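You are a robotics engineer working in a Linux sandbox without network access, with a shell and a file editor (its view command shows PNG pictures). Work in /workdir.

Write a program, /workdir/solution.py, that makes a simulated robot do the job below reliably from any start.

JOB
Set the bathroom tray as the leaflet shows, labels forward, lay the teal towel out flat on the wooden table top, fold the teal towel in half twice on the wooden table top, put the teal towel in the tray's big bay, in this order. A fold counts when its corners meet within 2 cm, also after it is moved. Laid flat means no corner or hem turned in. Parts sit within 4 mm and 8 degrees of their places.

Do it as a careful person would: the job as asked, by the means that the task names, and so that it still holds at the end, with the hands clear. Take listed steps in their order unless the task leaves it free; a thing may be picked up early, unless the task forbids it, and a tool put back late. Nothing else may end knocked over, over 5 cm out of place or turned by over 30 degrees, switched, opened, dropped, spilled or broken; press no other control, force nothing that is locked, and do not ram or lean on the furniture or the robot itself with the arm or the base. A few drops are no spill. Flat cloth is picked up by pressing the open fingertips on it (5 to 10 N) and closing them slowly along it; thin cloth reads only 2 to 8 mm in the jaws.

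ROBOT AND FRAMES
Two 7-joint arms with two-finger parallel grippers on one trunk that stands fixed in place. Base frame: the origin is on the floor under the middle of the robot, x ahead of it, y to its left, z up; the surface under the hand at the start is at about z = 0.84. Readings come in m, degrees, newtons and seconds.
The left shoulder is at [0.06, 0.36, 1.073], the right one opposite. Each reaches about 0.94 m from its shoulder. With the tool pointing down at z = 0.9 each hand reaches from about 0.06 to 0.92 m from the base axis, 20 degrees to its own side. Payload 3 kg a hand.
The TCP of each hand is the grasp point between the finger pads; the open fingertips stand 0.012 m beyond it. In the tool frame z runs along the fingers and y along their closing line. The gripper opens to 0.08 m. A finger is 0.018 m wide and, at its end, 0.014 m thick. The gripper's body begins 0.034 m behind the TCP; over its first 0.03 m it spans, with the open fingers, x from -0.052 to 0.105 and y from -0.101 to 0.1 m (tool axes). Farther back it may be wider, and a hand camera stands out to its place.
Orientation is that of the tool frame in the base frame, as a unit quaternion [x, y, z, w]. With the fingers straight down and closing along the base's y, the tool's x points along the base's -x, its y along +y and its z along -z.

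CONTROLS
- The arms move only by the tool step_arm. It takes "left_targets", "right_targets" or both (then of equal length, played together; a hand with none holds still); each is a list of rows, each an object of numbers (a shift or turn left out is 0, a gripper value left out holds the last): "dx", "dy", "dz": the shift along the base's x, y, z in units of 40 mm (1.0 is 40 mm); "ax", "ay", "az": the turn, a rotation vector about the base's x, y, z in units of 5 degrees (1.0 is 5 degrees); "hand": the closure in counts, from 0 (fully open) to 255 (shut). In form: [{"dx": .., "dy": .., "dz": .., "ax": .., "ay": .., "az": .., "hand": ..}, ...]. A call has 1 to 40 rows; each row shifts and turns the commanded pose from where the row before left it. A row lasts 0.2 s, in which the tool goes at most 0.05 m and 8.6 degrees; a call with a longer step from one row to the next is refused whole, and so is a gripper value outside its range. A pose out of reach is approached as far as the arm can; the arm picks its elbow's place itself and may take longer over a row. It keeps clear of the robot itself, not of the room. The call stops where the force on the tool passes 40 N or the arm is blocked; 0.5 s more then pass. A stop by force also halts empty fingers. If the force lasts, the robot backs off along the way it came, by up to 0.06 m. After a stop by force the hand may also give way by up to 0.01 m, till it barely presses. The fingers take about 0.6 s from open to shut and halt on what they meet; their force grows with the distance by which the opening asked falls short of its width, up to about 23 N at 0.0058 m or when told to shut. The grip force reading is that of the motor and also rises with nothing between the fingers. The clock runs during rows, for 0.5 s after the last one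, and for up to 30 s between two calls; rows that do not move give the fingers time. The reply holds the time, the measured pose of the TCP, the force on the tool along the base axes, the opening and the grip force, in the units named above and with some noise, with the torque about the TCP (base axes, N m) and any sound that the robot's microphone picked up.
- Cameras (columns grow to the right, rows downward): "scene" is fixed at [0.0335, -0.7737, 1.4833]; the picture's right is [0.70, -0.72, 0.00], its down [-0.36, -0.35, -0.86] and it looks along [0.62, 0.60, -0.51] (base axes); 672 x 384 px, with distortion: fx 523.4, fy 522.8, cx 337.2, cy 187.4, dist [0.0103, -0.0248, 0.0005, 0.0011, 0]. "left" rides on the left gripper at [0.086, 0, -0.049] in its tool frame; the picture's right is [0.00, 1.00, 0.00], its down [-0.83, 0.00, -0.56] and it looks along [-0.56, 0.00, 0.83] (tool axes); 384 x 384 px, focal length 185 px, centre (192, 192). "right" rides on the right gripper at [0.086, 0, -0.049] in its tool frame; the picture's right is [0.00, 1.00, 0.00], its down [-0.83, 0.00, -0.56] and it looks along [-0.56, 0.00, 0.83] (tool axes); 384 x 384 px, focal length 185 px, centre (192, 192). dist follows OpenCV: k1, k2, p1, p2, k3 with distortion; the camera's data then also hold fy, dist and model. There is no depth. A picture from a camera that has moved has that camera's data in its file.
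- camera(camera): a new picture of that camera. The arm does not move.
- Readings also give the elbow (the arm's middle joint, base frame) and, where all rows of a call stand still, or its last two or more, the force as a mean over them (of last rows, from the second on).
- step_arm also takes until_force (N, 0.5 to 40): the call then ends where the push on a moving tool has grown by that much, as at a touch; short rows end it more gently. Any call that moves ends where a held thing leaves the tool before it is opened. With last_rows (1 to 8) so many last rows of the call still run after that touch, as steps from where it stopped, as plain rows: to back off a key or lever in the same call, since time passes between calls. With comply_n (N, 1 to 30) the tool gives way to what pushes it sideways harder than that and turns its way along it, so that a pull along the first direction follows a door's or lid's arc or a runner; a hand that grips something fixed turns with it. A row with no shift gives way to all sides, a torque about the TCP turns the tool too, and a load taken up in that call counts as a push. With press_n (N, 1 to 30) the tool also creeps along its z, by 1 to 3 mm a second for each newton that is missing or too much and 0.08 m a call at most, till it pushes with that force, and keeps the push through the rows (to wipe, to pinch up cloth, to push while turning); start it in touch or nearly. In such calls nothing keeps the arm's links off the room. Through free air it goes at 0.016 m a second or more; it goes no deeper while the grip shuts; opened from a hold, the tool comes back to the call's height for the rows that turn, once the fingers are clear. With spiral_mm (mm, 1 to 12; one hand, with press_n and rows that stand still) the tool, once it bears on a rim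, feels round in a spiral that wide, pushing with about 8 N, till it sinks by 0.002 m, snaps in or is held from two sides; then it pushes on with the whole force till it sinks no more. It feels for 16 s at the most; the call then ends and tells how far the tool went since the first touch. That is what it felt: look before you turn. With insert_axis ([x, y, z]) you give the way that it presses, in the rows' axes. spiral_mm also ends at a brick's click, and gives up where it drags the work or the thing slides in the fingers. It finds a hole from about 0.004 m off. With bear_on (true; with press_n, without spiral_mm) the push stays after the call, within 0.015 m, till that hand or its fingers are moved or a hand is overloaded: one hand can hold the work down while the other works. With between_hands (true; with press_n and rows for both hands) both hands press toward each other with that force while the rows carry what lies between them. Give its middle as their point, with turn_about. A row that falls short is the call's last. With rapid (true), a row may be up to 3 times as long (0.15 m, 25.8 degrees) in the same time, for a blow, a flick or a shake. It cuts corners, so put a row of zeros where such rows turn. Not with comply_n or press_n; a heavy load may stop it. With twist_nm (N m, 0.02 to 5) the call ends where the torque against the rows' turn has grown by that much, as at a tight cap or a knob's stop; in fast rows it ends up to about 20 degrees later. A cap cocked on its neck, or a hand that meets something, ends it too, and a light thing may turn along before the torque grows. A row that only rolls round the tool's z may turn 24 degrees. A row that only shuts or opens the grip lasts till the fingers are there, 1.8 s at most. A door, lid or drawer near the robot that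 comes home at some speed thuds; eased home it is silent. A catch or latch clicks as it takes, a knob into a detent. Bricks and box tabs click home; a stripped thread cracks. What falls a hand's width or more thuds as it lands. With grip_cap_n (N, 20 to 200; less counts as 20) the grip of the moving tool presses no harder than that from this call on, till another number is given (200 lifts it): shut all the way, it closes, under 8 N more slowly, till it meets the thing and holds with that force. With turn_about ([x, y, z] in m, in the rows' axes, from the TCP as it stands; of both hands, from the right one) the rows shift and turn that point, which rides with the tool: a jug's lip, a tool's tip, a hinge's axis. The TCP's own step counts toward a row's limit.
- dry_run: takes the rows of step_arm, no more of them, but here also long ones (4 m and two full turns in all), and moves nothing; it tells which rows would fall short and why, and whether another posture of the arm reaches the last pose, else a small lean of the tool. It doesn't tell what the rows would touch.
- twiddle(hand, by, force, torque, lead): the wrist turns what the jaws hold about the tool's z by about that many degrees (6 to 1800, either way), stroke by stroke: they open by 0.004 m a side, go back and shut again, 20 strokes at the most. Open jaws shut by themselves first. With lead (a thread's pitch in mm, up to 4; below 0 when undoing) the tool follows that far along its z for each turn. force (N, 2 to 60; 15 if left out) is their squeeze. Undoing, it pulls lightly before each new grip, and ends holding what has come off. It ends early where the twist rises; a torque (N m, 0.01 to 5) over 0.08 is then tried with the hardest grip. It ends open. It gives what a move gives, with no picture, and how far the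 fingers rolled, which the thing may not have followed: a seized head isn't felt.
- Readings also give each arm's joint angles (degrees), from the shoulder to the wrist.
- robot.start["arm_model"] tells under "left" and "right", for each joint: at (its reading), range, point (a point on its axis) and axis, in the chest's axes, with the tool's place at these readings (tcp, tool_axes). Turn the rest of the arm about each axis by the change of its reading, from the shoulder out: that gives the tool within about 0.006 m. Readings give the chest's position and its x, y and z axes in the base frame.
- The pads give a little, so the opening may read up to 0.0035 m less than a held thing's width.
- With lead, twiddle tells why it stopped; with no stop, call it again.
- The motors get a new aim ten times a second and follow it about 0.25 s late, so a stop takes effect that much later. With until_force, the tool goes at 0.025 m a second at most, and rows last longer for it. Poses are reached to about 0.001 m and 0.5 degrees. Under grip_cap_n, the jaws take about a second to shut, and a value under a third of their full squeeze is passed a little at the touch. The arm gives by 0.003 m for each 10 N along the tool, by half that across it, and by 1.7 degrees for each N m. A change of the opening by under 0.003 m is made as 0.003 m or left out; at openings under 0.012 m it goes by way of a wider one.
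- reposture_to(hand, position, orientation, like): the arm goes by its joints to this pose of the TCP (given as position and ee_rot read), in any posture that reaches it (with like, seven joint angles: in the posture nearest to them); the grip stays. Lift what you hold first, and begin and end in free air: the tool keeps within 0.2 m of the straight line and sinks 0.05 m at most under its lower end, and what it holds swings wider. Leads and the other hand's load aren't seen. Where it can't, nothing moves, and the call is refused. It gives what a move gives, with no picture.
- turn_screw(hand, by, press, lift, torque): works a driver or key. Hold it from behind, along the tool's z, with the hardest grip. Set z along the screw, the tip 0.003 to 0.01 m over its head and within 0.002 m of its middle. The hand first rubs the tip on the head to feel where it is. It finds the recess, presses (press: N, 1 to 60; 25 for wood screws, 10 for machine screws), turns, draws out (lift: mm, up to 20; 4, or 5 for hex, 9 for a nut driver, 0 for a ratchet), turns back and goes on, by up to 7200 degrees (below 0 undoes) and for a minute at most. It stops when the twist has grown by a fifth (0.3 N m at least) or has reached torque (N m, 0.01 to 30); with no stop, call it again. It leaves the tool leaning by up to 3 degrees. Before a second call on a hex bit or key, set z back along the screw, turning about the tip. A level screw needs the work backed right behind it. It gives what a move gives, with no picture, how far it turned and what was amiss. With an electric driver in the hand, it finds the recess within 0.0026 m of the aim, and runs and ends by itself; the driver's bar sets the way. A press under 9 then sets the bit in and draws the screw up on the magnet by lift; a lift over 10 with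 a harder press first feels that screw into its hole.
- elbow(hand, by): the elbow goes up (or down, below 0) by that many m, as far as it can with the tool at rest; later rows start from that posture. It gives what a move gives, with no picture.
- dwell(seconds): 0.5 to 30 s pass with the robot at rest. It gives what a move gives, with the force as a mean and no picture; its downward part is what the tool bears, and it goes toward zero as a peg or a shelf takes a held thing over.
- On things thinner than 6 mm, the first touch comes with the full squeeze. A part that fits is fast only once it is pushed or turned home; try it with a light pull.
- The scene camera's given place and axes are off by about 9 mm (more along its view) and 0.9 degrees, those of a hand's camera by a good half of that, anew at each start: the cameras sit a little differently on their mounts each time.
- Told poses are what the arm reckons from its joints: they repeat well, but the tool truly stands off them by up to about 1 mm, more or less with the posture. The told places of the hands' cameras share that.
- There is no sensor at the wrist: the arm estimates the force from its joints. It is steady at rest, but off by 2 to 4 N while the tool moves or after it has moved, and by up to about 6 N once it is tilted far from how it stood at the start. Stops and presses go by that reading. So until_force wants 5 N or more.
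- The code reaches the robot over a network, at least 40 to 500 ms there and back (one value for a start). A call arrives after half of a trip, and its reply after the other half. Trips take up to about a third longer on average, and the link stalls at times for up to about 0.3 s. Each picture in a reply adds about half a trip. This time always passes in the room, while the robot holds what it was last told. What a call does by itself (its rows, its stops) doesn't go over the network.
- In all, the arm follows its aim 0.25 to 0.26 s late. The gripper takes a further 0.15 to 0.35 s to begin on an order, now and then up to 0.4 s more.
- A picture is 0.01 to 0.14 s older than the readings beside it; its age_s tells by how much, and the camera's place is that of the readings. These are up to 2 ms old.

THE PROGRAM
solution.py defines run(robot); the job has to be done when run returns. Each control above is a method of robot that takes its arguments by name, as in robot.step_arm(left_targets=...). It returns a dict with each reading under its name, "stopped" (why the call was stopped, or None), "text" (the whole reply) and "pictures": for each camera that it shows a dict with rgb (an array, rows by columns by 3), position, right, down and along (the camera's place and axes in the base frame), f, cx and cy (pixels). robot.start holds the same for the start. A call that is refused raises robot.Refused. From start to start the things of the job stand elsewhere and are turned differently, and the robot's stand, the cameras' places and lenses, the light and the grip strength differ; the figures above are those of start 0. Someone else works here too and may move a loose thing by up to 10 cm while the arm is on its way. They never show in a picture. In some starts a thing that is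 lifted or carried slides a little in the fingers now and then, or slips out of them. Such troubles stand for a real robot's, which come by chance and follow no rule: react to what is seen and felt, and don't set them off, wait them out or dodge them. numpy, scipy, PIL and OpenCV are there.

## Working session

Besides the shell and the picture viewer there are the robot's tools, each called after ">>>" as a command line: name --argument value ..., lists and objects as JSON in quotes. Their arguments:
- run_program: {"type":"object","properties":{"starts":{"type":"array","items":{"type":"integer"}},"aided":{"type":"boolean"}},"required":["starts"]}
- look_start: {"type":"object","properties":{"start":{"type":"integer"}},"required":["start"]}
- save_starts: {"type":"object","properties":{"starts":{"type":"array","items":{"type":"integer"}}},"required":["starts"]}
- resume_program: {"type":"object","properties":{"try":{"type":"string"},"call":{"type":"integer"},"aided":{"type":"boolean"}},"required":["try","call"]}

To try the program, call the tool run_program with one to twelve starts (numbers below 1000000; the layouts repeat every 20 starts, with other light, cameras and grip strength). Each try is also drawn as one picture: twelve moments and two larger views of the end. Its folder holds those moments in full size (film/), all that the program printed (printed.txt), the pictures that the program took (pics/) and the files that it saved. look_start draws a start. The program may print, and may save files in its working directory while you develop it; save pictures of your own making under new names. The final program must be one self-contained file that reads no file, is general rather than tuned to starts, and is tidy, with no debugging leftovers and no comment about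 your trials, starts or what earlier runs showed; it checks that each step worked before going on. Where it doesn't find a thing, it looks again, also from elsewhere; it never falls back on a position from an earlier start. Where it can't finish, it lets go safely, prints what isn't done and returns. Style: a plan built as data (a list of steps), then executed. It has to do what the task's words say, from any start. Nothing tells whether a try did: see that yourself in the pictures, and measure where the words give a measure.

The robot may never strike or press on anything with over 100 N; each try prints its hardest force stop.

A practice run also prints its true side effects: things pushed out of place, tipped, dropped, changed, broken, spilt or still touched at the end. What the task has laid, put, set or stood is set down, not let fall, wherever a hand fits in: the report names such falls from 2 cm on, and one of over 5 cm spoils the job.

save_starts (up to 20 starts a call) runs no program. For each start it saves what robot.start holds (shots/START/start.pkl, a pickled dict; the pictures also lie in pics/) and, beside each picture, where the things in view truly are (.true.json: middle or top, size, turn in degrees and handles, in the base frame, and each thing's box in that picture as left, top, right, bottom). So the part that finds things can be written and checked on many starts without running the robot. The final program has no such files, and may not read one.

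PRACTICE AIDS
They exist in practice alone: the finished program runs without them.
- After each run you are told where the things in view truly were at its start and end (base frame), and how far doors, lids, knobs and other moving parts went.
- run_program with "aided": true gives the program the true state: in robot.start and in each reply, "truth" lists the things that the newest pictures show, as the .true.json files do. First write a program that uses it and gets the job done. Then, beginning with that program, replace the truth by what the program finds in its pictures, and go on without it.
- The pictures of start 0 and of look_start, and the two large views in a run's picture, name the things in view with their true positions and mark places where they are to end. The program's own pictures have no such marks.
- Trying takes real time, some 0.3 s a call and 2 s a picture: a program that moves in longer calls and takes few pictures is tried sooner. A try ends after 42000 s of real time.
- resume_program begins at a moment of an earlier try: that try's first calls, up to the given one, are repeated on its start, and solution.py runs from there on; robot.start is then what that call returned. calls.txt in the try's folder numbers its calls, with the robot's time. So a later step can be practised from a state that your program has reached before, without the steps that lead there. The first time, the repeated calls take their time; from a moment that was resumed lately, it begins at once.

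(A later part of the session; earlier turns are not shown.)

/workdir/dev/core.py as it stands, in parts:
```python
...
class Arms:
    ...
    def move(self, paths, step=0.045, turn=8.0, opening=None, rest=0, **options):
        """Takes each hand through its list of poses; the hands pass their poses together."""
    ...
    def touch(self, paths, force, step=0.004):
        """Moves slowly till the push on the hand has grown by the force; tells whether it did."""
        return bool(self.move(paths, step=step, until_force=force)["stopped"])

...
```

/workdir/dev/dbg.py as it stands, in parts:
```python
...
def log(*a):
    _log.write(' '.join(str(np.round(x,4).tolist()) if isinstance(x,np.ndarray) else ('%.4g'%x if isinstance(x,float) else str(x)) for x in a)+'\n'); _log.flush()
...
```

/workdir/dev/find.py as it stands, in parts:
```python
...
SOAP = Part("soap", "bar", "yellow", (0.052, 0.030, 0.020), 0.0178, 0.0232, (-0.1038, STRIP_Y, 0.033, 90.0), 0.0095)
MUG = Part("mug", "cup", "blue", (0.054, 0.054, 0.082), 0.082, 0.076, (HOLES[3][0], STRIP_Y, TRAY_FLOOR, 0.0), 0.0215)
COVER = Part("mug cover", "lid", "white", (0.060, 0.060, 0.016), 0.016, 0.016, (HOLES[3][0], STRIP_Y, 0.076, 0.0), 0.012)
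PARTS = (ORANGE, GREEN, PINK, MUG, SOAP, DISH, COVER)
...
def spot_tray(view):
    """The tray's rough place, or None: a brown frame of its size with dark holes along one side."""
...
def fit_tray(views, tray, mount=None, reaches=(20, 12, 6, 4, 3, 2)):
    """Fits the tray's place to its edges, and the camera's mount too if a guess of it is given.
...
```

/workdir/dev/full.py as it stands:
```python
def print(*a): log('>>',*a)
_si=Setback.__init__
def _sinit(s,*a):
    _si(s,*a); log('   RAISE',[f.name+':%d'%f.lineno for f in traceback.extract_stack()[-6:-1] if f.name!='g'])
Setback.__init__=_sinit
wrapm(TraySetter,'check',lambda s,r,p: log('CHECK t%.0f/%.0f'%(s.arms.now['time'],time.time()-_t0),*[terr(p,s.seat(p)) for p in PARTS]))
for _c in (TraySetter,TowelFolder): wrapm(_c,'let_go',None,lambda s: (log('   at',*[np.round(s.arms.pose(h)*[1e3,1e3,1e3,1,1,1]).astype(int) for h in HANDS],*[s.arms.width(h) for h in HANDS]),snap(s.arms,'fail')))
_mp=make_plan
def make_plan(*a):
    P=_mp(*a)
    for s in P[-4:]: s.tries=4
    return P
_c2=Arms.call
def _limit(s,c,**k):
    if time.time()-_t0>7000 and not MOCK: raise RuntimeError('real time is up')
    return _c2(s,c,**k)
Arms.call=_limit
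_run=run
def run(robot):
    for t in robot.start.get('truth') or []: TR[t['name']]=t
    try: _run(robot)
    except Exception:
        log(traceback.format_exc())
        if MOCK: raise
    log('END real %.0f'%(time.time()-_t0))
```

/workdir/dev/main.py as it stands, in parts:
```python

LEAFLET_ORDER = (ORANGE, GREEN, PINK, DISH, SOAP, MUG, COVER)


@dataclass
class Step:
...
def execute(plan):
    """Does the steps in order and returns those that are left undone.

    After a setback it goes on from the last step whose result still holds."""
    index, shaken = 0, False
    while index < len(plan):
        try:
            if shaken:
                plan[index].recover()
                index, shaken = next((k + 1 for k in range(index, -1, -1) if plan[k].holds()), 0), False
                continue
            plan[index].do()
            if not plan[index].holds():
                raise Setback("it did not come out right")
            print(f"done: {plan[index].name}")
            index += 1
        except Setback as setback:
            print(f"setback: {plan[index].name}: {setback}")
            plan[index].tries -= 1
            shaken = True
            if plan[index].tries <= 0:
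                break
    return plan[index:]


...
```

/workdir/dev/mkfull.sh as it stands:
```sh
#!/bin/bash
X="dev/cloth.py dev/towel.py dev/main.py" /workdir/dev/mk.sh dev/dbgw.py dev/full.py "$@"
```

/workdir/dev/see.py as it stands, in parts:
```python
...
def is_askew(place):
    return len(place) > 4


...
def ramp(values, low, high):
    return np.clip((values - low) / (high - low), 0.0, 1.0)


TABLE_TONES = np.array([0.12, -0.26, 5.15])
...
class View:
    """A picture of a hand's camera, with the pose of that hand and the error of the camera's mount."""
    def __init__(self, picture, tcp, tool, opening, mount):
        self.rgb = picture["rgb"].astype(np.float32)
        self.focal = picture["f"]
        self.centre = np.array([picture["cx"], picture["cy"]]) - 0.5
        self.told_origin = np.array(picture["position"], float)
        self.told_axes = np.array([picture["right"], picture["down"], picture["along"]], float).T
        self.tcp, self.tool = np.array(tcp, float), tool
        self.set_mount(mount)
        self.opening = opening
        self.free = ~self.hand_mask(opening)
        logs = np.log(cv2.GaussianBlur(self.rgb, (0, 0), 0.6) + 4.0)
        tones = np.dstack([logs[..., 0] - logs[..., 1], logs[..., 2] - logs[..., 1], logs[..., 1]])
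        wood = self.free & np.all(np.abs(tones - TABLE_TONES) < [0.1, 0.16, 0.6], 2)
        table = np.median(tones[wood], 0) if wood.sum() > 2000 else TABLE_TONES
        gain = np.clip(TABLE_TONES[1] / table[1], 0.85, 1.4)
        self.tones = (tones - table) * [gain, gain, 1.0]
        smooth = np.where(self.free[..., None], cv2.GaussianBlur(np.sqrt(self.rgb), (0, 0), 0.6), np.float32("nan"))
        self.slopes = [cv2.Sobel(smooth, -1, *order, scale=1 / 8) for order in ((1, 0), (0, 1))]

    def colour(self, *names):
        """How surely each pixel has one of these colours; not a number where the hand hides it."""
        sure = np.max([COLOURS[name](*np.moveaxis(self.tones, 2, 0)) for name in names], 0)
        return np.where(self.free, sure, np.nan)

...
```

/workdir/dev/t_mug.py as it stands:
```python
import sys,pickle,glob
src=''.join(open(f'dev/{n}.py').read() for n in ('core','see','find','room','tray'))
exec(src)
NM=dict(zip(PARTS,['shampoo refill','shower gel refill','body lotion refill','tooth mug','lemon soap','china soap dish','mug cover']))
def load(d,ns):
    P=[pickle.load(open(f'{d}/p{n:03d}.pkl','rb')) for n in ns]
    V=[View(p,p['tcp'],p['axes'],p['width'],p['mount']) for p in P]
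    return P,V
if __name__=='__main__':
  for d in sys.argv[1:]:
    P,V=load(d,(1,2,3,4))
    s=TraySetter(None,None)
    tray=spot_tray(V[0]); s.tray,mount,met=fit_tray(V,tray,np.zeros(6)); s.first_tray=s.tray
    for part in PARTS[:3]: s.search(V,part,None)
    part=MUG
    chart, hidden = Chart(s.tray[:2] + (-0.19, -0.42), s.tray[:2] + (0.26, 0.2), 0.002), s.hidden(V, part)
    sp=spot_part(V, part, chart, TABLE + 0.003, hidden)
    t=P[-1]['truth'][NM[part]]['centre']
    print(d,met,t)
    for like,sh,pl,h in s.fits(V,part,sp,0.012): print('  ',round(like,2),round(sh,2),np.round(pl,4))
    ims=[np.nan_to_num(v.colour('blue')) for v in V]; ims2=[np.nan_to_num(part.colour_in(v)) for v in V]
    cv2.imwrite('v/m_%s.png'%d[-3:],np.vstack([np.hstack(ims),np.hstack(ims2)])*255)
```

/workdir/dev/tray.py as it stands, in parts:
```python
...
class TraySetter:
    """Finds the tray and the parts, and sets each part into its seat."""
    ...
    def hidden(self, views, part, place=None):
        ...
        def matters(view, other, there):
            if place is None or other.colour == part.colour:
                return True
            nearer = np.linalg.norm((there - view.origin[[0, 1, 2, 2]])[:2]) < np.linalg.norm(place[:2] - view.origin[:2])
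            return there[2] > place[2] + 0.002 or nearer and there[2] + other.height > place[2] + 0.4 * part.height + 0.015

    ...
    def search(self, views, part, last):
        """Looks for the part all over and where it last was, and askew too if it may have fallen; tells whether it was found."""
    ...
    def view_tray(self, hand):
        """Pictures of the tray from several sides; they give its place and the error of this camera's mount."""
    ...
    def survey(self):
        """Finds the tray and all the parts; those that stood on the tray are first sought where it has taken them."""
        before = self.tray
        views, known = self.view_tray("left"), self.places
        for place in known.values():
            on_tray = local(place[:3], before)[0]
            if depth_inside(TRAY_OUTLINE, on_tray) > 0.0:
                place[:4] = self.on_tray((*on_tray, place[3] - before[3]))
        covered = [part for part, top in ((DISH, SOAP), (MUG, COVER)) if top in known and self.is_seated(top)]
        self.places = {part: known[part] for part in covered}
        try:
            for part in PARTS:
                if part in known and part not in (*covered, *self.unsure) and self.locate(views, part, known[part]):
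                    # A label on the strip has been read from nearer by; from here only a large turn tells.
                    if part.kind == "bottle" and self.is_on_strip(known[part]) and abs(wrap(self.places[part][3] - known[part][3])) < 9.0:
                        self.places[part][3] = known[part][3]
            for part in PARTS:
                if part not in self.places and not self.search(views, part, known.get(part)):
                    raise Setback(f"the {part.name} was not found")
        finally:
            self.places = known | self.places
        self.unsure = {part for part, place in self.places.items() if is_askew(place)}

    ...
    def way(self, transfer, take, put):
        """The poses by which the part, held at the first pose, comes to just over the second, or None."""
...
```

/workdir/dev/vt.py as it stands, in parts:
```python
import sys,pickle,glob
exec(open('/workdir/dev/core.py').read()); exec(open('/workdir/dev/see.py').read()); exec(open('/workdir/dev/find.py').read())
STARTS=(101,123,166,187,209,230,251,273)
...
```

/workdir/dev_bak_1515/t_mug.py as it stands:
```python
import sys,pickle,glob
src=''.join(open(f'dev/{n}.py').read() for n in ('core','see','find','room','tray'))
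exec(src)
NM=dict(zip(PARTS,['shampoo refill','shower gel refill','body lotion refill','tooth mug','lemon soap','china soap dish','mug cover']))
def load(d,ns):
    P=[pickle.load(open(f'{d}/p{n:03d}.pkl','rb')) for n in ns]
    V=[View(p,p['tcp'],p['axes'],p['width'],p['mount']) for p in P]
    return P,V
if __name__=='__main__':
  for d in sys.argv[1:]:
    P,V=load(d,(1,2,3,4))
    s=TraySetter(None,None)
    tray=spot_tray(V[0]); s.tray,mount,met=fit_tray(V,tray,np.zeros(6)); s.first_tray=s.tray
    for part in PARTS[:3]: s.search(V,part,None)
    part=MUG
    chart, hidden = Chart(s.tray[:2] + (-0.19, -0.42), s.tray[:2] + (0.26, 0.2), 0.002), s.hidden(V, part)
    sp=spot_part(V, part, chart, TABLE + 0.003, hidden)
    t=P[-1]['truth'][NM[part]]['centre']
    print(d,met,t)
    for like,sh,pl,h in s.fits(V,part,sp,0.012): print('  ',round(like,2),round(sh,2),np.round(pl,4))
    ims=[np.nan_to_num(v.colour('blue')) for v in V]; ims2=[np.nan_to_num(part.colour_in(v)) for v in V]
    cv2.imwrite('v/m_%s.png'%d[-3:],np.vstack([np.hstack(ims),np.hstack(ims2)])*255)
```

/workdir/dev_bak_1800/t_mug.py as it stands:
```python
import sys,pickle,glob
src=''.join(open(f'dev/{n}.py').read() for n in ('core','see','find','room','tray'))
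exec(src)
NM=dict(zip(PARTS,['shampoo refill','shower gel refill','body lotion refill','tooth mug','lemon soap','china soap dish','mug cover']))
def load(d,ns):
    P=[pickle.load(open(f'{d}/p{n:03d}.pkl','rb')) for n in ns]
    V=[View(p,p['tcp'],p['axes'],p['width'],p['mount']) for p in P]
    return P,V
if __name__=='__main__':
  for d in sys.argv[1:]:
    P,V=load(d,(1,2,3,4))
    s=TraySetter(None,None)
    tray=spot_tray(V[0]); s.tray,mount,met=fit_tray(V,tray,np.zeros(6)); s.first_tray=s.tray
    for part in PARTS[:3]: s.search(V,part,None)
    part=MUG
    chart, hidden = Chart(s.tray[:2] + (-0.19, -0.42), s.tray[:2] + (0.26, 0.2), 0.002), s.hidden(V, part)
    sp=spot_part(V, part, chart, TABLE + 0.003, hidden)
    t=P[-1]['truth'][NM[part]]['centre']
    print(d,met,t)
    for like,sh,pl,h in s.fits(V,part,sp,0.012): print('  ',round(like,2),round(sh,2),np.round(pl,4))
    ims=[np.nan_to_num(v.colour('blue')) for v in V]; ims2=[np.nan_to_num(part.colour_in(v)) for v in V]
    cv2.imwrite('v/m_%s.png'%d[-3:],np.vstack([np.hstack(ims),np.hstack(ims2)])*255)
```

```bash
cd /workdir; sed -n 300,564p dev/tray.py; cat dev/dbgt.py | cut -c1-220
```

```text
        for (rank, hand), pitch in itertools.product(enumerate(hands), pitches):
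            takes = self.holds(hand, part, place, pitch, part.offsets(15))
            puts = self.holds(hand, part, goal, pitch, part.offsets(15) if takes else ())
            for (offset, take), (other, put) in itertools.product(takes.items(), puts.items()):
                turn = put.pose[3] - take.pose[3]
                cost = take.cost + put.cost + 1.0 * rank + 3.0 * len({*take.blockers, *put.blockers})
                cost += (abs(turn) + abs(take.pose[3] - self.arms.pose(hand)[3])) / 300
                if part.kind == "bottle":
                    cost += abs(abs(wrap(offset - 180)) - 45) / 120 + abs(wrap(other - offset)) / 10
                if any_turn or part.kind != "bottle" or other == offset:
                    options.append(Transfer(hand, part, goal if is_askew(place) else np.r_[goal[:3], place[3] + turn], take, put, cost))
        return min(options, key=lambda option: option.cost, default=None)

    def onward(self, part):
        """The transfer that takes the part toward its seat.

        The scale leaves no room over the far holes: a bottle goes into the near hole first, and on with the hand leaning."""
        if part.kind != "bottle":
            return self.plan(part, self.seat(part), ("right", "left"))
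        place, near_hole = self.places[part], self.seat(PINK)
        pitches = (0, 25, 35, 40, 45, 50) if self.is_on_strip(place) else (0,)
        if self.is_on_strip(place) and abs(wrap(place[3] - near_hole[3])) < 20.0:
            transfer = self.plan(part, self.seat(part), HANDS, pitches)
            if transfer:
                return transfer
        if any(other is not part and np.linalg.norm(there[:2] - near_hole[:2]) < 0.01 for other, there in self.places.items()):
            raise Setback(f"the {part.name} cannot be brought to its hole any more")
        return self.plan(part, near_hole, HANDS, pitches, any_turn=True)

    def aside(self, part, needs=()):
        """A transfer of the part to a spot in or beside the bay where it is clear of the first need, and of the others if it can be."""
        others = [part_block(other, there) for other, there in self.places.items() if other is not part]
        spots = []
        for x, y in itertools.product(np.linspace(-0.09, 0.09, 7), (-0.19, *np.linspace(-0.10, 0.01, 5))):
            spot = self.on_tray((x, y, TRAY_FLOOR * (y > -0.15), part.seat[3]))
            rooms = [min(clearance(hold.sweep, [part_block(part, spot)]) for hold in (need.take, need.put)) for need in needs]
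            elbow_room = clearance(placed(solid((part.outline, 0.01), (part.outline / 3, 0.01)), spot), others)
            if all(room >= 0.012 for room in rooms[:1]) and elbow_room >= 0.008:
                cost = 2.0 * sum(room < 0.012 for room in rooms) + 2.5 * (y < -0.15) - 80 * elbow_room
                spots.append((cost + 4 * np.linalg.norm(spot[:2] - self.places[part][:2]), x, y, spot))
        hands = sorted(HANDS, key=lambda hand: hand != self.busy)
        pitches, count = (RIGHTING_PITCHES, 10) if is_askew(self.places[part]) else ((0,), 6)
        options = [(cost + transfer.cost, k, transfer) for k, (cost, _, _, spot) in enumerate(sorted(spots)[:count])
                   if (transfer := self.plan(part, spot, hands, pitches, any_turn=True))]
        return min(options)[2] if options else None

    def lay_out(self, part):
        """A transfer of a tall part that has tipped to the open table, where it lies with room to be stood up, or None."""
        others, options = self.blocks([part]), []
        for x, angle in itertools.product((-0.05, 0.0, 0.05) if part.is_tall else (), (0.0, 180.0)):
            foot = np.r_[(x, -0.205) + part.height / 2 * towards(angle), part.size[0] / 2, angle]
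            goal = np.r_[self.on_tray(foot), 90.0 * towards(self.tray[3] + angle)]
            if clearance(np.vstack(part.solids(goal)), others) >= 0.012:
                options.append(self.plan(part, goal, HANDS, (-90, -70, 70, 90), any_turn=True))
        return min(filter(None, options), key=lambda option: option.cost, default=None)

    def slide(self, part):
        """A slide under shut fingertips that frees a flat or tipped part from beside a wall, or None."""
        place, options, blocks = self.places[part], [], self.blocks([part])
        if part.is_tall and not is_askew(place):
            return None
        hand = min(HANDS, key=lambda hand: hand != self.busy)
        body = placed(solid(*((part.outline, z) for z in np.linspace(0.002, min(part.height, 0.075), 5))), place)
        rise = part.size[0] / 2 if part.is_tall else part.top - part.height / 2
        under_tips = np.r_[placed(np.array([[0.0, 0.0, part.height / 2]]), place)[0] + (0.0, 0.0, rise - part.top), place[3]]
        takes = self.holds(hand, part, under_tips, 0, range(0, 360, 30), on_top=True)
        for distance, angle in itertools.product((0.015, 0.03, 0.045), range(0, 360, 45)):
            shift = np.r_[distance * towards(self.tray[3] + angle), 0.0, 0.0]
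            if clearance(body + shift[:3] / 2, blocks) < 0.001 or clearance(body + shift[:3], blocks) < 0.002:
                continue
            goal = np.r_[place[:4] + shift, place[4:]] if part.is_tall else np.r_[place[:2] + shift[:2], self.ground(place), place[3]]
            gain = min((grip.burden + 20 * distance for pitch in ((-90, 90) if part.is_tall else (0,))
                        for grip in self.holds(hand, part, goal, pitch, part.offsets(180 if part.is_tall else 45)).values()),
                       default=30.0 - 100 * distance)
            for offset, put in self.holds(hand, part, under_tips + shift, 0, takes, on_top=True).items():
                options.append(Transfer(hand, part, goal, takes[offset], put, takes[offset].burden + put.burden + gain, slides=True))
        return min(options, key=lambda option: option.cost, default=None)

    def unblocked(self, transfer, later):
        """The transfer, or the one that first takes out of its way what is in it; None if that cannot be done."""
        for _ in range(3):
            if transfer is None or not transfer.blockers:
                return transfer
            blocker = transfer.blockers[0]
            transfer = self.aside(blocker, [transfer, *later]) or self.slide(blocker)
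        return None

    def next_transfer(self, part):
        """What to move next so that the part gets into its seat: what has tipped, the part itself, or what is in the way."""
        tipped = [other for other in PARTS if is_askew(self.places[other])]
        later = [transfer for other in (DISH, SOAP)
                 if not (other in (part, *tipped) or self.is_seated(other)) and (transfer := self.onward(other))]
        part, means = (tipped[0], (self.aside, self.lay_out, self.slide)) if tipped else (part, (self.onward, self.aside, self.slide))
        for plan in means:
            if transfer := self.unblocked(plan(part), later):
                return transfer
        raise Setback(f"no grip on the {part.name} was found")

    def way(self, transfer, take, put):
        """The poses by which the part, held at the first pose, comes to just over the second, or None."""
        part, place = transfer.part, self.places[transfer.part]
        start, over = (shifted(p, *(placed(np.array([[0.0, 0.0, part.sink * self.is_on_strip(at)]]), at)[0] - at[:3] + (0.0, 0.0, CARRY_GAP)))
                       for p, at in ((take, place), (put, transfer.goal)))
        if self.is_on_strip(place) and self.is_on_strip(transfer.goal):
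            return [start, over]
        load = placed(solid(*((part.outline[::2], z) for z in (0.0, min(part.height, 0.07)))), place) - take[:3]
        stops = np.array([self.on_tray((x, y, 0.0, 0.0))[:2] for x in np.linspace(-0.135, 0.135, 7) for y in (0.08, 0.02, -0.045, -0.11)])
        points, blocks = np.vstack([hand_points(part.held), load @ tool_axes(take)]), self.blocks([part])
        if is_askew(place):
            load, blocks = None, [*blocks, block(self.on_tray((0.0, 0.0, -0.1, 0.0)), (2.0, 2.0, 0.1 + TRAY_FLOOR))]
        way = route(transfer.hand, start, shifted(over, dz=0.004), points, blocks, load, stops)
        return way and [start, *way, over]

    # Doing

    def approach(self, wanted):
        """Brings a hand over what is to be moved next and makes sure of its place from there."""
        transfer, surveyed = self.next_transfer(wanted), False
        for _ in range(6):
            hand, part = transfer.hand, transfer.part
            if hand not in self.eyes.mounts:
                self.view_tray(hand)
            self.use(hand)
            self.go(hand, backed(transfer.take.pose), part.opening)
            if is_askew(self.places[part]):
                return transfer
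            lost = not (self.confirm(hand, part) or surveyed)
            if lost:
                surveyed = True
                self.survey()
            before, transfer = transfer, self.next_transfer(wanted)
            change = transfer.take.pose - before.take.pose
            if not lost and (transfer.hand, transfer.part) == (hand, part) and np.linalg.norm(change[:3]) < 0.012 and np.abs(change[3:]).max() < 35:
                return transfer
        raise Setback(f"the place of the {wanted.name} stays in doubt")

    def take(self, transfer):
        hand, part, at = transfer.hand, transfer.part, transfer.take.pose
        self.arms.move({hand: [backed(at, 0.04), backed(at, 0.028)]}, step=0.03)
        if self.arms.touch({hand: at}, 8):
            raise Setback(f"the fingers met something at the {part.name}")
        self.arms.grip([hand], [(part.opening + 2 * part.held) / 3, 0.0])
        if abs(self.arms.width(hand) - part.held) > 0.005:
            raise Setback(f"the {part.name} is not in the fingers")

    def carry(self, transfer):
        """Takes the part to just over its goal and returns the pose at which it will stand there."""
        hand, part, held_at = transfer.hand, transfer.part, self.arms.pose(transfer.hand)
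        error = held_at - transfer.take.pose
        put = shifted(transfer.put.pose, *(error[:2] @ towards(held_at[3]) * towards(transfer.put.pose[3])), error[2])
        way = self.way(transfer, held_at, put)
        if way is None:
            raise Setback(f"the {part.name} has no free way")
        self.way_back = [held_at, *way]
        self.arms.move({hand: way}, step=0.03, rest=1)
        self.arms.check(hand, way[-1])
        return put

    def tap(self, hand, at):
        """Lowers the shut fingertips till they touch, and tells how high over the pose that was."""
        self.arms.grip([hand], 0.0)
        self.arms.move({hand: shifted(at, dz=0.016)}, step=0.03)
        self.arms.touch({hand: shifted(at, dz=-0.005)}, 6)
        return self.arms.pose(hand)[2] - at[2]

    def withdraw(self, transfer):
        self.arms.move({transfer.hand: backed(transfer.put.pose)}, step=0.03)
        self.arms.grip([transfer.hand], transfer.part.opening)

    def drag(self, transfer):
        """Slides the part along under the shut fingertips."""
        hand, at = transfer.hand, transfer.take.pose
        self.tap(hand, at)
        self.arms.move({hand: self.arms.pose(hand) + transfer.put.pose - at}, step=0.005, press_n=6)
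        self.places[transfer.part] = transfer.goal
        self.withdraw(transfer)

    def is_home(self, transfer):
        """Feels whether the dish, just set down, sits in its shallow pocket and not with one side on the rim."""
        height = self.tap(transfer.hand, shifted(transfer.put.pose, dz=DISH.top + FINGERTIP - DISH.grip))
        self.withdraw(transfer)
        return height < 0.0025

    def lower(self, hand, put, start):
        """Lowers the part from so high over the pose till it touches, and tells how high that was."""
        here = self.arms.pose(hand)
        self.arms.move({hand: [shifted(here, dz=put[2] + start - here[2]), shifted(put, dz=start)]}, step=0.012)
        self.arms.touch({hand: shifted(put, dz=-0.002)}, 6)
        return self.arms.pose(hand)[2] - put[2]

    def set_down(self, transfer, put):
        """Sets the part down. Where it meets the rim of its seat, it is tried a little to each side in turn."""
        hand, part = transfer.hand, transfer.part
        sink = part.sink * self.is_on_strip(transfer.goal)
        heights, nudges = [self.lower(hand, put, sink + CARRY_GAP)], iter(0.0014 * NUDGES if part is DISH else 0.0022 * NUDGES[:18])
        start = heights[0] + 0.004 + sink * (sink < 0.015)
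        while sink and min(heights) > 0.6 * sink and np.ptp(heights) < 0.6 * sink:
            nudge = next(nudges, None)
            if nudge is None:
                raise Setback(f"the {part.name} does not go into its place")
            heights.append(self.lower(hand, shifted(put, *nudge), start))
        if heights[-1] > heights[0] and self.lower(hand, put, start) > heights[-1] - 0.6 * sink:
            raise Setback(f"the {part.name} has slid in the fingers")
        self.arms.grip([hand], [part.held + 0.004, part.opening])
        self.places[part], self.way_back = transfer.goal, []
        self.arms.move({hand: backed(self.arms.pose(hand))}, step=0.03, rest=1)

    def inspect(self, hand, part):
        """Tells whether the part is found where it was set down."""
        place, views = self.places[part], []
        if part.kind != "bottle" or not self.is_on_strip(place):
            return self.confirm(hand, part)
        self.use("left")
        for yaw, z in sorted(LABEL_VIEWS, key=lambda view: abs(view[0] - self.arms.pose("left")[3])):
            yaw += self.tray[3]
            self.go("left", in_reach("left", pose(place[:2] - 0.05 * towards(yaw), z, yaw)), 0.08)
            views.append(self.eyes.look("left"))
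        return self.locate(views, part, place)

    def let_go(self):
        """After a setback: puts back what the hand still holds and draws the hand clear."""
        hand, way, self.way_back = self.busy, self.way_back, []
        if way and self.arms.width(hand) > 0.015:
            nearest = np.argmin([self.arms.miss(hand, p)[0] for p in way[1:]]) + 1
            self.arms.move({hand: way[nearest:0:-1]}, step=0.02)
            self.arms.touch({hand: way[0]}, 6)
        self.arms.grip([hand], min(max(self.arms.width(hand) + 0.012, 0.036), 0.08))
        if self.arms.pose(hand)[2] < 0.99:
            self.arms.move({hand: backed(self.arms.pose(hand))}, step=0.02, rest=1)

    def recover(self):
        self.let_go()
        self.survey()

    def set(self, part):
        """Sets the part into its seat."""
        home = True
        for _ in range(8):
            if home and self.is_seated(part, closely=True):
                return
            transfer = self.approach(part)
            all_upright = not self.unsure
            self.unsure.add(transfer.part)
            if transfer.slides:
                self.drag(transfer)
            else:
                self.take(transfer)
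                self.set_down(transfer, self.carry(transfer))
            if transfer.part is DISH and self.is_seated(DISH):
                home = self.is_home(transfer)
            if all_upright and self.inspect(transfer.hand, transfer.part):
                self.unsure.clear()
            else:
                self.survey()

    def check(self, parts):
        """Looks the tray over, sets again what has left its seat and parks the hands."""
        self.survey()
        for part in parts:
            if not self.is_seated(part):
                self.set(part)
        if "right" not in self.eyes.mounts:
            self.view_tray("right")
        self.park()
        self.checked = all(map(self.is_seated, parts))
NM=dict(zip(PARTS,['shampoo refill','shower gel refill','body lotion refill','tooth mug','lemon soap','china soap dish','mug cover']))
_look=Eyes.look
def _dlook(s,hand):
    a=s.arms; p=a.call('camera',camera=hand)['pictures'][hand]; NP[0]+=1
    pickle.dump(dict(p,hand=hand,tcp=np.array(a.now[hand+'_position']),axes=a.axes(hand),width=a.width(hand),truth=dict(TR),mount=s.mounts.get(hand,np.zeros(6)),caller=traceback.extract_stack()[-2].name),open('p%03d.pkl'
    return View(p,a.now[hand+'_position'],a.axes(hand),a.width(hand),s.mounts.get(hand,np.zeros(6)))
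Eyes.look=_dlook
def tplace(part):
    t=TR.get(NM[part])
    if t is None: return np.full(4,np.nan)
    return np.r_[t['centre'][:2],t['centre'][2]-part.height/2,t['yaw']-90*(part.kind=='bottle')]
def terr(part,p):
    if is_askew(p):
        t=TR.get(NM[part],{}); return 'ASKEW %.0f to %.0f true %s err %s'%(np.linalg.norm(p[4:]),heading(-p[4:]),t.get('tilt'),mm(placed(np.array([[0,0,part.height/2]]),p)[0]-t.get('centre',0)))
    e=p-tplace(part)
    if np.isnan(e[0]): return ''
    return mm(e[:3])+(' %.0f'%wrap(e[3],360 if part.kind=='bottle' else 180) if part.kind in('bottle','bar') else '')+(' TILT%s'%TR[NM[part]]['tilt'] if TR[NM[part]].get('tilt') else '')
def wrapm(cls,name,after=None,before=None):
    f=getattr(cls,name)
    def g(s,*a,**k):
        if before: before(s,*a,**k)
        r=f(s,*a,**k)
        if after: after(s,r,*a,**k)
        return r
    setattr(cls,name,g)
wrapm(TraySetter,'adopt',lambda s,r,views,part,*a: log(' p%d loc'%NP[0],part.name,terr(part,s.places[part]) if r else 'NOT FOUND'))
wrapm(TraySetter,'view_tray',lambda s,r,h: log('tray',h,s.tray,s.eyes.mounts[h]))
wrapm(TraySetter,'approach',lambda s,t,w: log('t%.0f'%s.arms.now['time'],'TRANSFER',t.hand,t.part.name,'cost %.1f'%t.cost,'yaw %.0f->%.0f lean %.0f'%(t.take.pose[3],t.put.pose[3],np.linalg.norm(t.take.pose[4:]))+(' then 
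wrapm(TraySetter,'take',lambda s,r,t: log('  took w',s.arms.width(t.hand),np.round((s.arms.pose(t.hand)-t.take.pose)*[1e3,1e3,1e3,1,1,1],1)))
0 and wrapm(TraySetter,'follow_tray',lambda s,r,v: log('  follow',np.round((s.tray-s._t)*[1e3,1e3,1e3,1],1)),lambda s,v: setattr(s,'_t',s.tray))
wrapm(TraySetter,'lower',lambda s,r,hand,put,st: log('  landed',np.round((put-s._put)[:2]*1e3,1),np.round(r*1e3,1)))
wrapm(TraySetter,'carry',lambda s,r,t: setattr(s,'_put',r))
wrapm(Arms,'straighten',lambda s,r,h,p: s._j!=s.now[h+'_joint angles'] and log('  straighten',h,s._j,s.now[h+'_joint angles']),lambda s,h,p: setattr(s,'_j',s.now[h+'_joint angles']))
wrapm(TraySetter,'tap',lambda s,r,*a: log('  tap %.1f'%(r*1e3)))
```

```bash
cd /workdir; nproc; python3 - <<'EOF'
p='dev/tray.py'; s=open(p).read()
a='np.linalg.norm((there - view.origin[[0, 1, 2, 2]])[:2]) <'; assert s.count(a)==1
s=s.replace(a,'np.linalg.norm(there[:2] - view.origin[:2]) <'); open(p,'w').write(s)
EOF
cat > dev/t_expo.py <<'EOF'
"""t_expo.py LIGHT BLUE dirs: the survey on saved pictures, re-exposed so that the table has this brightness and blueness"""
import sys,os
sys.argv,args=sys.argv[:1],sys.argv[1:]
os.environ['OMP_NUM_THREADS']='1'
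exec(open('dev/t_mug.py').read().split("if __name__")[0])
cv2.setNumThreads(1)
from multiprocessing import Pool
LIGHT,BLUE=float(args[0]),float(args[1])
def table(p):
    v=View(p,p['tcp'],p['axes'],p['width'],p['mount']); logs=np.log(cv2.GaussianBlur(v.rgb,(0,0),.6)+4); T=np.dstack([logs[...,0]-logs[...,1],logs[...,2]-logs[...,1],logs[...,1]])
    return np.median(T[v.free&np.all(np.abs(T-TABLE_TONES)<[.1,.16,.6],2)],0)
def expose(P,ref):
    if LIGHT:
        t=table(ref); g=np.exp(LIGHT-t[2]+np.array([0,0,BLUE-t[1]])-np.array([(BLUE-t[1])*.4,0,0]))
        for p in P: p['rgb']=np.uint8(np.clip(np.where(p['rgb']>=254,np.maximum(255*g,255*np.minimum(g*1.1,1)),p['rgb']*g),0,255))
    return [View(p,p['tcp'],p['axes'],p['width'],p['mount']) for p in P]
def one(d):
    try: P,V=load(d,(1,2,3,4))
    except Exception as e: return None
    if any(p['hand']!='left' or p.get('caller')!='view_tray' for p in P) or not P[0]['truth']: return None
    V=expose(P,P[1]); s=TraySetter(None,None); tray=spot_tray(V[0])
    if tray is None: return d[5:]+' NO TRAY'
    s.tray,mount,met=fit_tray(V,tray,np.zeros(6)); s.first_tray=s.tray; out=['met %.2f'%met]*int(met<.75)
    for part in PARTS:
        ok=s.search(V,part,None); t=None
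        for p in P: t=p['truth'].get(NM[part],t)
        if not ok: out.append(part.name+' LOST'); continue
        e=np.linalg.norm(s.places[part][:2]-t['centre'][:2])*1e3
        if e>3.5 or is_askew(s.places[part]): out.append('%s %.0f%s'%(part.name,e,' askew'*is_askew(s.places[part])))
    return d[5:]+' '+', '.join(out) if out else ''
if __name__=='__main__':
  with Pool(4) as pool:
    R=[r for r in pool.map(one,args[2:],1) if r is not None]; print(LIGHT,BLUE,len(R),'surveys,',sum(map(bool,R)),'with findings'); print('\n'.join(filter(None,R)))
EOF
time python3 dev/t_expo.py 5.42 -0.30 runs/063_start* runs/062_start*
```

```text
2
5.42 -0.3 24 surveys, 7 with findings
063_start1121 pink bottle LOST
063_start1123 soap LOST
063_start1129 pink bottle LOST
063_start1134 orange bottle LOST, pink bottle LOST
062_start1087 NO TRAY
062_start1098 soap LOST
062_start1114 pink bottle LOST, mug cover 4
real	2m8.720s
user	4m7.417s
sys	0m0.592s
```

```bash
cd /workdir; python3 - <<'EOF'
p='dev/see.py'; s=open(p).read()
a='''        self.tones = (tones - table) * [gain, gain, 1.0]
'''; assert s.count(a)==1
s=s.replace(a,a+'''        # Where strong light has burnt out the green but not the blue, a thing is yellower than it shows.
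        self.tones[..., 1] -= 0.3 * ramp(self.rgb[..., 1], 247.0, 254.0) * ramp(self.rgb[..., 2], 225.0, 205.0)
''')
open(p,'w').write(s)
EOF
python3 dev/t_expo.py 5.34 -0.30 runs/063_start* runs/062_start*; python3 dev/t_expo.py 4.84 -0.2 runs/063_start* runs/062_start*;  python3 dev/t_expo.py 5.34 -0.19 runs/063_start* runs/062_start*
```

```text
5.34 -0.3 24 surveys, 3 with findings
063_start1129 pink bottle LOST
062_start1087 NO TRAY
062_start1114 mug cover 4
4.84 -0.2 24 surveys, 1 with findings
062_start1114 mug cover 4
5.34 -0.19 24 surveys, 2 with findings
062_start1087 NO TRAY
062_start1114 mug cover 4
```

```bash
cd /workdir
cat > dev/t_e2.py <<'EOF'
import sys
sys.argv=['x','5.40','-0.30']
exec(open('dev/t_expo.py').read().split("if __name__=='__main__':\n  with")[0])
rows=[]
for d,k,col in (('runs/062_start1087',0,'brown'),('runs/063_start1129',1,'pink'),('runs/063_start1121',2,'pink'),('runs/063_start1134',1,'orange')):
    P,V=load(d,(1,2,3,4)); print(d,[table(p).round(2) for p in P]); V=expose(P,P[1]); print('   ',[table(p).round(2) for p in P])
    rows.append(np.vstack([P[k]['rgb'][:,:,::-1],np.uint8(np.nan_to_num(V[k].colour(col),nan=.3)*255)[...,None].repeat(3,2)]))
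cv2.imwrite('v/a.png',np.hstack(rows))
EOF
python3 dev/t_e2.py
```

```text
runs/062_start1087 [array([ 0.12, -0.23,  5.22], dtype=float32), array([ 0.12, -0.26,  5.04], dtype=float32), array([ 0.12, -0.27,  5.17], dtype=float32), array([ 0.11, -0.23,  5.17], dtype=float32)]
    [array([ 0.13, -0.31,  5.31], dtype=float32), array([ 0.13, -0.29,  5.39], dtype=float32), array([ 0.11, -0.34,  5.4 ], dtype=float32), array([ 0.1 , -0.31,  5.4 ], dtype=float32)]
runs/063_start1129 [array([ 0.14, -0.24,  5.21], dtype=float32), array([ 0.14, -0.24,  5.25], dtype=float32), array([ 0.14, -0.24,  5.23], dtype=float32), array([ 0.14, -0.22,  5.29], dtype=float32)]
    [array([ 0.15, -0.29,  5.37], dtype=float32), array([ 0.13, -0.3 ,  5.39], dtype=float32), array([ 0.14, -0.29,  5.4 ], dtype=float32), array([ 0.1 , -0.27,  5.4 ], dtype=float32)]
runs/063_start1121 [array([ 0.13, -0.28,  5.14], dtype=float32), array([ 0.12, -0.27,  5.14], dtype=float32), array([ 0.12, -0.28,  5.15], dtype=float32), array([ 0.11, -0.26,  5.26], dtype=float32)]
    [array([ 0.14, -0.31,  5.37], dtype=float32), array([ 0.13, -0.3 ,  5.37], dtype=float32), array([ 0.13, -0.31,  5.4 ], dtype=float32), array([ 0.12, -0.32,  5.39], dtype=float32)]
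runs/063_start1134 [array([ 0.11, -0.23,  5.11], dtype=float32), array([ 0.12, -0.24,  5.13], dtype=float32), array([ 0.12, -0.25,  5.08], dtype=float32), array([ 0.1 , -0.21,  5.16], dtype=float32)]
    [array([ 0.13, -0.29,  5.37], dtype=float32), array([ 0.13, -0.3 ,  5.38], dtype=float32), array([ 0.14, -0.3 ,  5.37], dtype=float32), array([ 0.12, -0.27,  5.42], dtype=float32)]
```

View /workdir/v/a.png

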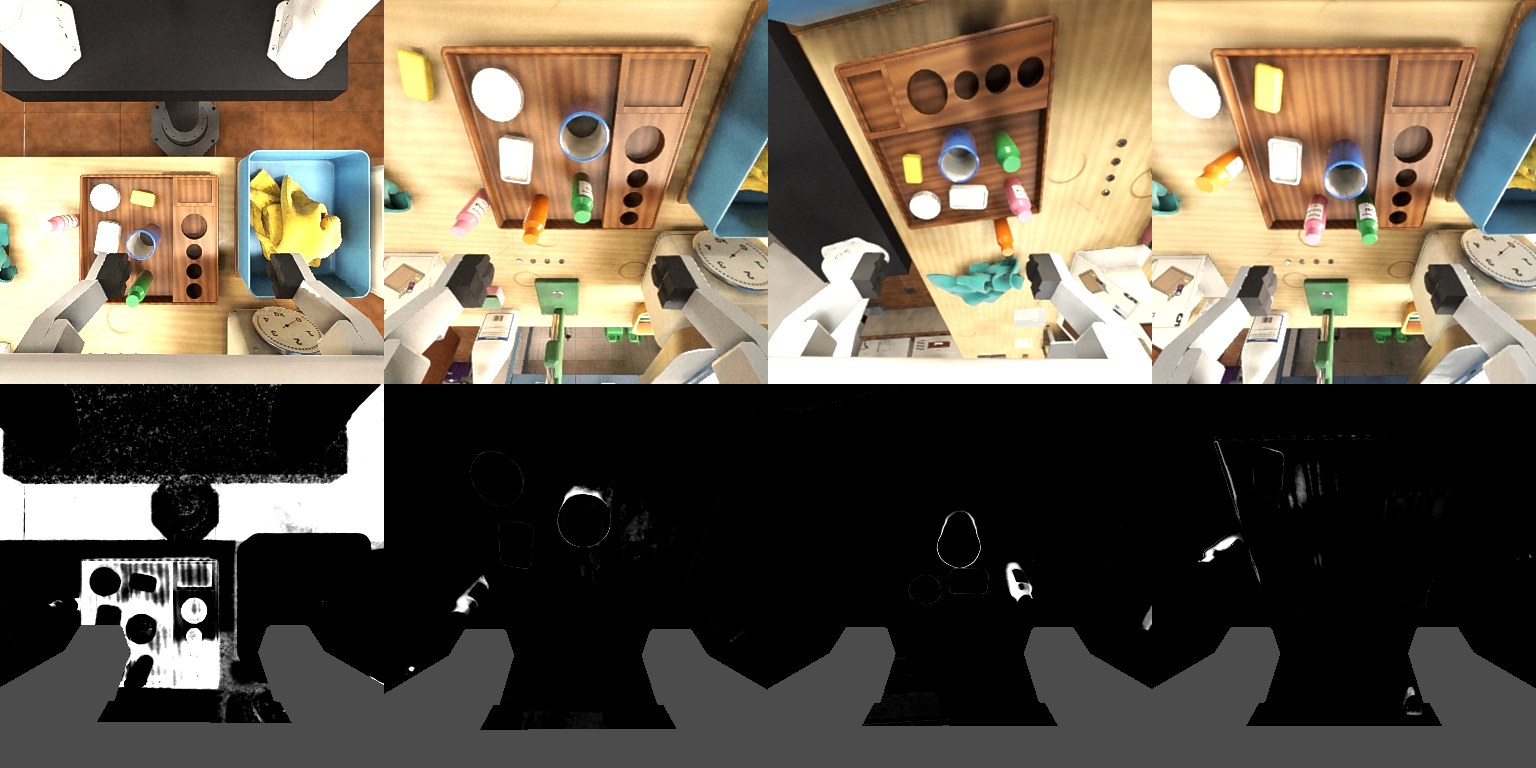

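```bash
cd /workdir; python3 - <<'EOF'
p='dev/tray.py'; s=open(p).read()
a='''                if part not in self.places and not self.search(views, part, known.get(part)):
                    raise'''; assert s.count(a)==1
s=s.replace(a,'''                last = known.get(part)
                if not (part in self.places or self.search(views, part, last) or self.search(self.view_tray("right"), part, last)):
                    raise''')
a='''"""Finds the tray and all the parts; those that stood on the tray are first sought where it has taken them."""'''; assert s.count(a)==1
s=s.replace(a,'''"""Finds the tray and all the parts, if need be with the other camera too.

        Those that stood on the tray are first sought where it has taken them."""''')
open(p,'w').write(s)
EOF
awk '/TRANSFER left pink/{s=1} /done: set the pink/{if(s)exit} s' runs/063_start1127/log.txt | grep -v ' loc \(mug\|soap\|green\|orange\)' | cut -c1-170 | awk '/landed/{printf "%s%s%s ",$2,$3,$4; n=1; next} {if(n)print ""; n=0; print}' | tail -42
```

```text
t149 TRANSFER left pink bottle cost 0.7 yaw -79->-15 lean 0 to (26 98 6)
  took w 0.0212 [0.6, 0.6, 0.1, -0.2, 0.0, -0.5]
[0.0,0.0]21.5 [-1.1,1.9]21.5 [1.1,-1.9]21.3 [-2.2,0.0]21.3 [-1.1,-1.9]21.5 [1.1,1.9]21.5 [2.2,0.0]21.2 [-3.3,1.9]21.4 [-3.3,-1.9]21.1 [0.0,3.8]21.5 [0.0,-3.8]20.9 [3.3,1.9]21.2 [3.3,-1.9]20.3 [-2.2,3.8]21.3 [2.2,-3.8]20.2 [-4.4,0.0]20.9 [-2.2,-3.8]20.5 [2.2,3.8]21 [4.4,0.0]20.2 
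   RAISE ['run:2258', 'run:2134', 'execute:2116', 'set:1404', 'set_down:1356']
>> setback: set the pink bottle: the pink bottle does not go into its place
   at [584, 58, 958, -15, 0, 0] [339, -500, 1180, 10, 0, 0] 0.0212 0.08
   NOTE ['stopped in row 22 (left hand): the force on the tool passed its limit at 40 N (the readings are from after the stop); the commanded pose is now the measured one
   RAISE ['recover:1388', 'let_go:1381', 'move:176', 'play:193']
>> setback: set the pink bottle: stopped in row 22 (left hand): the force on the tool passed its limit at 40 N (the readings are from after the stop); the commanded pose 
   at [516, -210, 960, -79, 0, -1] [339, -500, 1180, 10, 0, 0] 0.021 0.08
tray left [0.5537, -0.0404, 0.84, 0.1559] [0.0027, 0.0008, -0.0076, -0.0077, -0.0098, -0.0098]
 p27 loc pink bottle ASKEW 92 to -94 true 90 err (-1 -2 1)
t230 TRANSFER right pink bottle cost 6.2 yaw -94->0 lean 47 then 45 to (90 -72 6)
  took w 0.0214 [-0.0, 0.6, -0.0, 0.4, -0.3, 0.1]
[0.0,0.0]2.2 
  straighten right [112.4, 52.8, -152.5, 141.2, 21.8, 88.8, -60.9] [-25.7, -45.3, -0.8, 142.4, -0.3, 83.1, -36.3]
tray left [0.5537, -0.0404, 0.84, 0.1559] [0.0027, 0.0008, -0.0076, -0.0077, -0.0098, -0.0098]
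 p31 loc pink bottle (0 -1 0) 33
 p32 loc pink bottle (-2 -1 0) -2
  straighten left [-66.8, -52.6, 27.2, 141.3, 21.5, 88.3, -60.3] [-25.9, -45.2, -0.7, 142.4, -0.1, 82.8, -36.5]
 p33 loc pink bottle (0 1 0) -2
t277 TRANSFER right pink bottle cost 1.9 yaw 84->-15 lean 0 to (26 98 6)
  took w 0.0212 [0.6, -0.6, 0.7, -0.2, 0.0, 0.0]
[0.0,0.0]0 
  straighten right [4.6, -49.7, -21.7, 142.0, -16.1, 85.6, -18.7] [-25.9, -45.3, -0.6, 142.6, 0.0, 82.6, -36.4]
 p35 loc pink bottle (-2 -1 0) 0
```

```bash
cd /workdir; python3 - <<'EOF'
p='dev/tray.py'; s=open(p).read()
a='self.arms.move({hand: way[nearest:0:-1]}, step=0.02)'; assert s.count(a)==1
s=s.replace(a,'self.arms.touch({hand: way[nearest:0:-1]}, 15, step=0.02)'); open(p,'w').write(s)
p='dev/main.py'; s=open(p).read()
s=s.replace('''DISH, SOAP, MUG, COVER)
''','''DISH, SOAP, MUG, COVER)
# A picture in which the geometry breaks down counts as a setback too.
SETBACKS = (Setback, ValueError, IndexError, cv2.error)
''').replace('except Setback as setback','except SETBACKS as setback'); open(p,'w').write(s)
p='dev/full.py'; s=open(p).read()
s=s.replace("def print(*a): log('>>',*a)","""def print(*a):
    log('>>',*a)
    import sys
    if sys.exc_info()[0] not in (None,Setback): log('BUG',traceback.format_exc())"""); open(p,'w').write(s)
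EOF
cat dev/room.py | sed -n 60,106p; cat dev/t_plan.py | head -40; dev/mkfull.sh dev/mocktray.py; python3 dev/mock.py 716 | tail -3; dev/mkfull.sh
```

```text
    stops = math.ceil(np.linalg.norm((b - a)[:3]) / 0.015 + np.linalg.norm((b - a)[3:]) / 9.0)
    return all(wrist_distance(hand, p) <= WRIST_REACH + 0.008 and pose_clearance(p, points, blocks) >= margin
               for p in np.linspace(a, b, stops + 1)[1:])


def bends(start, goal, load, blocks, stops):
    """The stops on the shortest level way on which the load, given by points about its place, keeps clear."""
    nodes = np.vstack([start, stops, goal])
    lengths = np.zeros((len(nodes), len(nodes)))
    for (i, a), (j, b) in itertools.combinations(enumerate(nodes), 2):
        length = np.linalg.norm(b - a)
        line = np.c_[np.linspace(a, b, math.ceil(length / 0.01) + 1), np.zeros(math.ceil(length / 0.01) + 1)]
        room = clearance((line[:, None] + load).reshape(-1, 3), blocks)
        lengths[i, j] = (room >= 0.0045) * (length + 0.02 + 10.0 * max(0.012 - room, 0.0))
    before = csgraph.dijkstra(lengths, directed=False, indices=0, return_predecessors=True)[1]
    way, node = [], before[-1]
    while node > 0:
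        way, node = [nodes[node]] + way, before[node]
    return way


def route(hand, start, goal, points, blocks, load=None, stops=None):
    """The poses of the lowest free way from start to goal, or None. A load is carried round things by way of the stops."""
    margin = 0.009 if load is None else 0.004
    ends = [min(margin, pose_clearance(p, points, blocks) - 0.001) for p in (start, goal)]
    for level in np.arange(min(start[2], goal[2]), max(start[2], goal[2], 1.12) + 0.02, 0.02):
        first, last = (shifted(p, dz=max(level - p[2], 0.0)) for p in (start, goal))
        ways = [[]]
        if load is not None:
            ways = [bends(first[:2], last[:2], load + [0.0, 0.0, level], blocks, stops)]
            ways += sorted(stops[:, None], key=lambda way: np.linalg.norm(way - [start[:2], goal[:2]], axis=1).sum())[:10]
        for way in ways:
            middle = [np.r_[xy, level, between[3:]] for xy, between in zip(way, np.linspace(first, last, len(way) + 2)[1:])]
            path = [start, first, *middle, last, goal]
            margins = [ends[0], *[max(min(ends), 0.003)] * (len(middle) + 1), ends[1]]
            if all(leg_is_free(hand, a, b, points, blocks, least) for a, b, least in zip(path, path[1:], margins)):
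                return [b for a, b in zip(path, path[1:]) if np.any(a != b)] or [goal]
    return None


# Place and size in the tray's frame: its walls and its strip.
TRAY_BLOCKS = (((-0.136, 0.0, 0.0), (0.008, 0.30, TRAY_RIM)), ((0.136, 0.0, 0.0), (0.008, 0.30, TRAY_RIM)),
               ((0.0, -0.146, 0.0), (0.28, 0.008, TRAY_RIM)), ((0.0, 0.101, 0.0), (0.28, 0.098, TRAY_RIM)))
# What the hands keep out of beside the tray: the scale's pan, its body, the tub and the laundry in it.
KEEP_OUT = (((0.264, 0.269, 0.206), (0.324, 0.334, 0.02), 0.0), ((0.264, 0.269, 0.19), (0.29, 0.30, 0.02), 0.0),
            ((0.261, 0.27, 0.0), (0.24, 0.21, 0.16), 0.01),
            ((-0.046, 0.301, 0.0), (0.27, 0.22, 0.098), 0.01), ((-0.04, 0.31, 0.0), (0.2, 0.16, 0.14), 0.05))
import os,sys,json,time; os.makedirs('/tmp/m_start0',exist_ok=True); os.chdir('/tmp/m_start0')
exec(open('/workdir/solution.py').read()); import builtins; print=builtins.print
def one(L):
    TR.clear()
    for c in ['scene','right','left']:
        for t in json.load(open(f'/workdir/shots/{L}/pics/000_{c}.true.json'))['things']: TR[t['name']]=t
    T=TraySetter(type('A',(),dict(pose=staticmethod(lambda h:REST[h]))),None); T.tray=T.first_tray=np.r_[np.array(TR['wooden table top']['top'][:2])+[-0.24,0.41] if 'wooden table top' in TR else np.array(TR['teal towel']['centre'][:2])+[-.006,.397],TABLE,0]; T.places={p:tplace(p) for p in PARTS}; T.busy='left'; o='%d '%L; t0=time.time()
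    try:
      for part in (ORANGE,GREEN,PINK,DISH,SOAP,MUG,COVER):
        for i in range(8):
            if T.is_seated(part): break
            t=T.next_transfer(part); T.busy=t.hand; p=t.part
            w=[t.put.pose] if t.slides else T.way(t,t.take.pose,t.put.pose); T.places[p]=t.goal
            o+='|%s%s%s %.0f>%.0f/%.0f c%.1f h%s'%(t.hand[0],p.name[:2]+p.name[-1],'' if T.is_on_strip(t.goal) else '~' if t.slides else '*',t.take.pose[3],t.put.pose[3],np.linalg.norm(t.take.pose[4:]),t.cost,'NONE' if w is None else '%.0f'%((max(q[2] for q in w)-p.grip-TABLE)*1e3))
    except Setback as e: o+=' !!'+str(e)
    return o+' %.1fs'%(time.time()-t0)
import multiprocessing as mp
for o in mp.Pool(2).map(one,[int(a) for a in sys.argv[1:]] or range(20)): print(o)
2276 solution.py
mock ok, sim time 100
2272 solution.py
```

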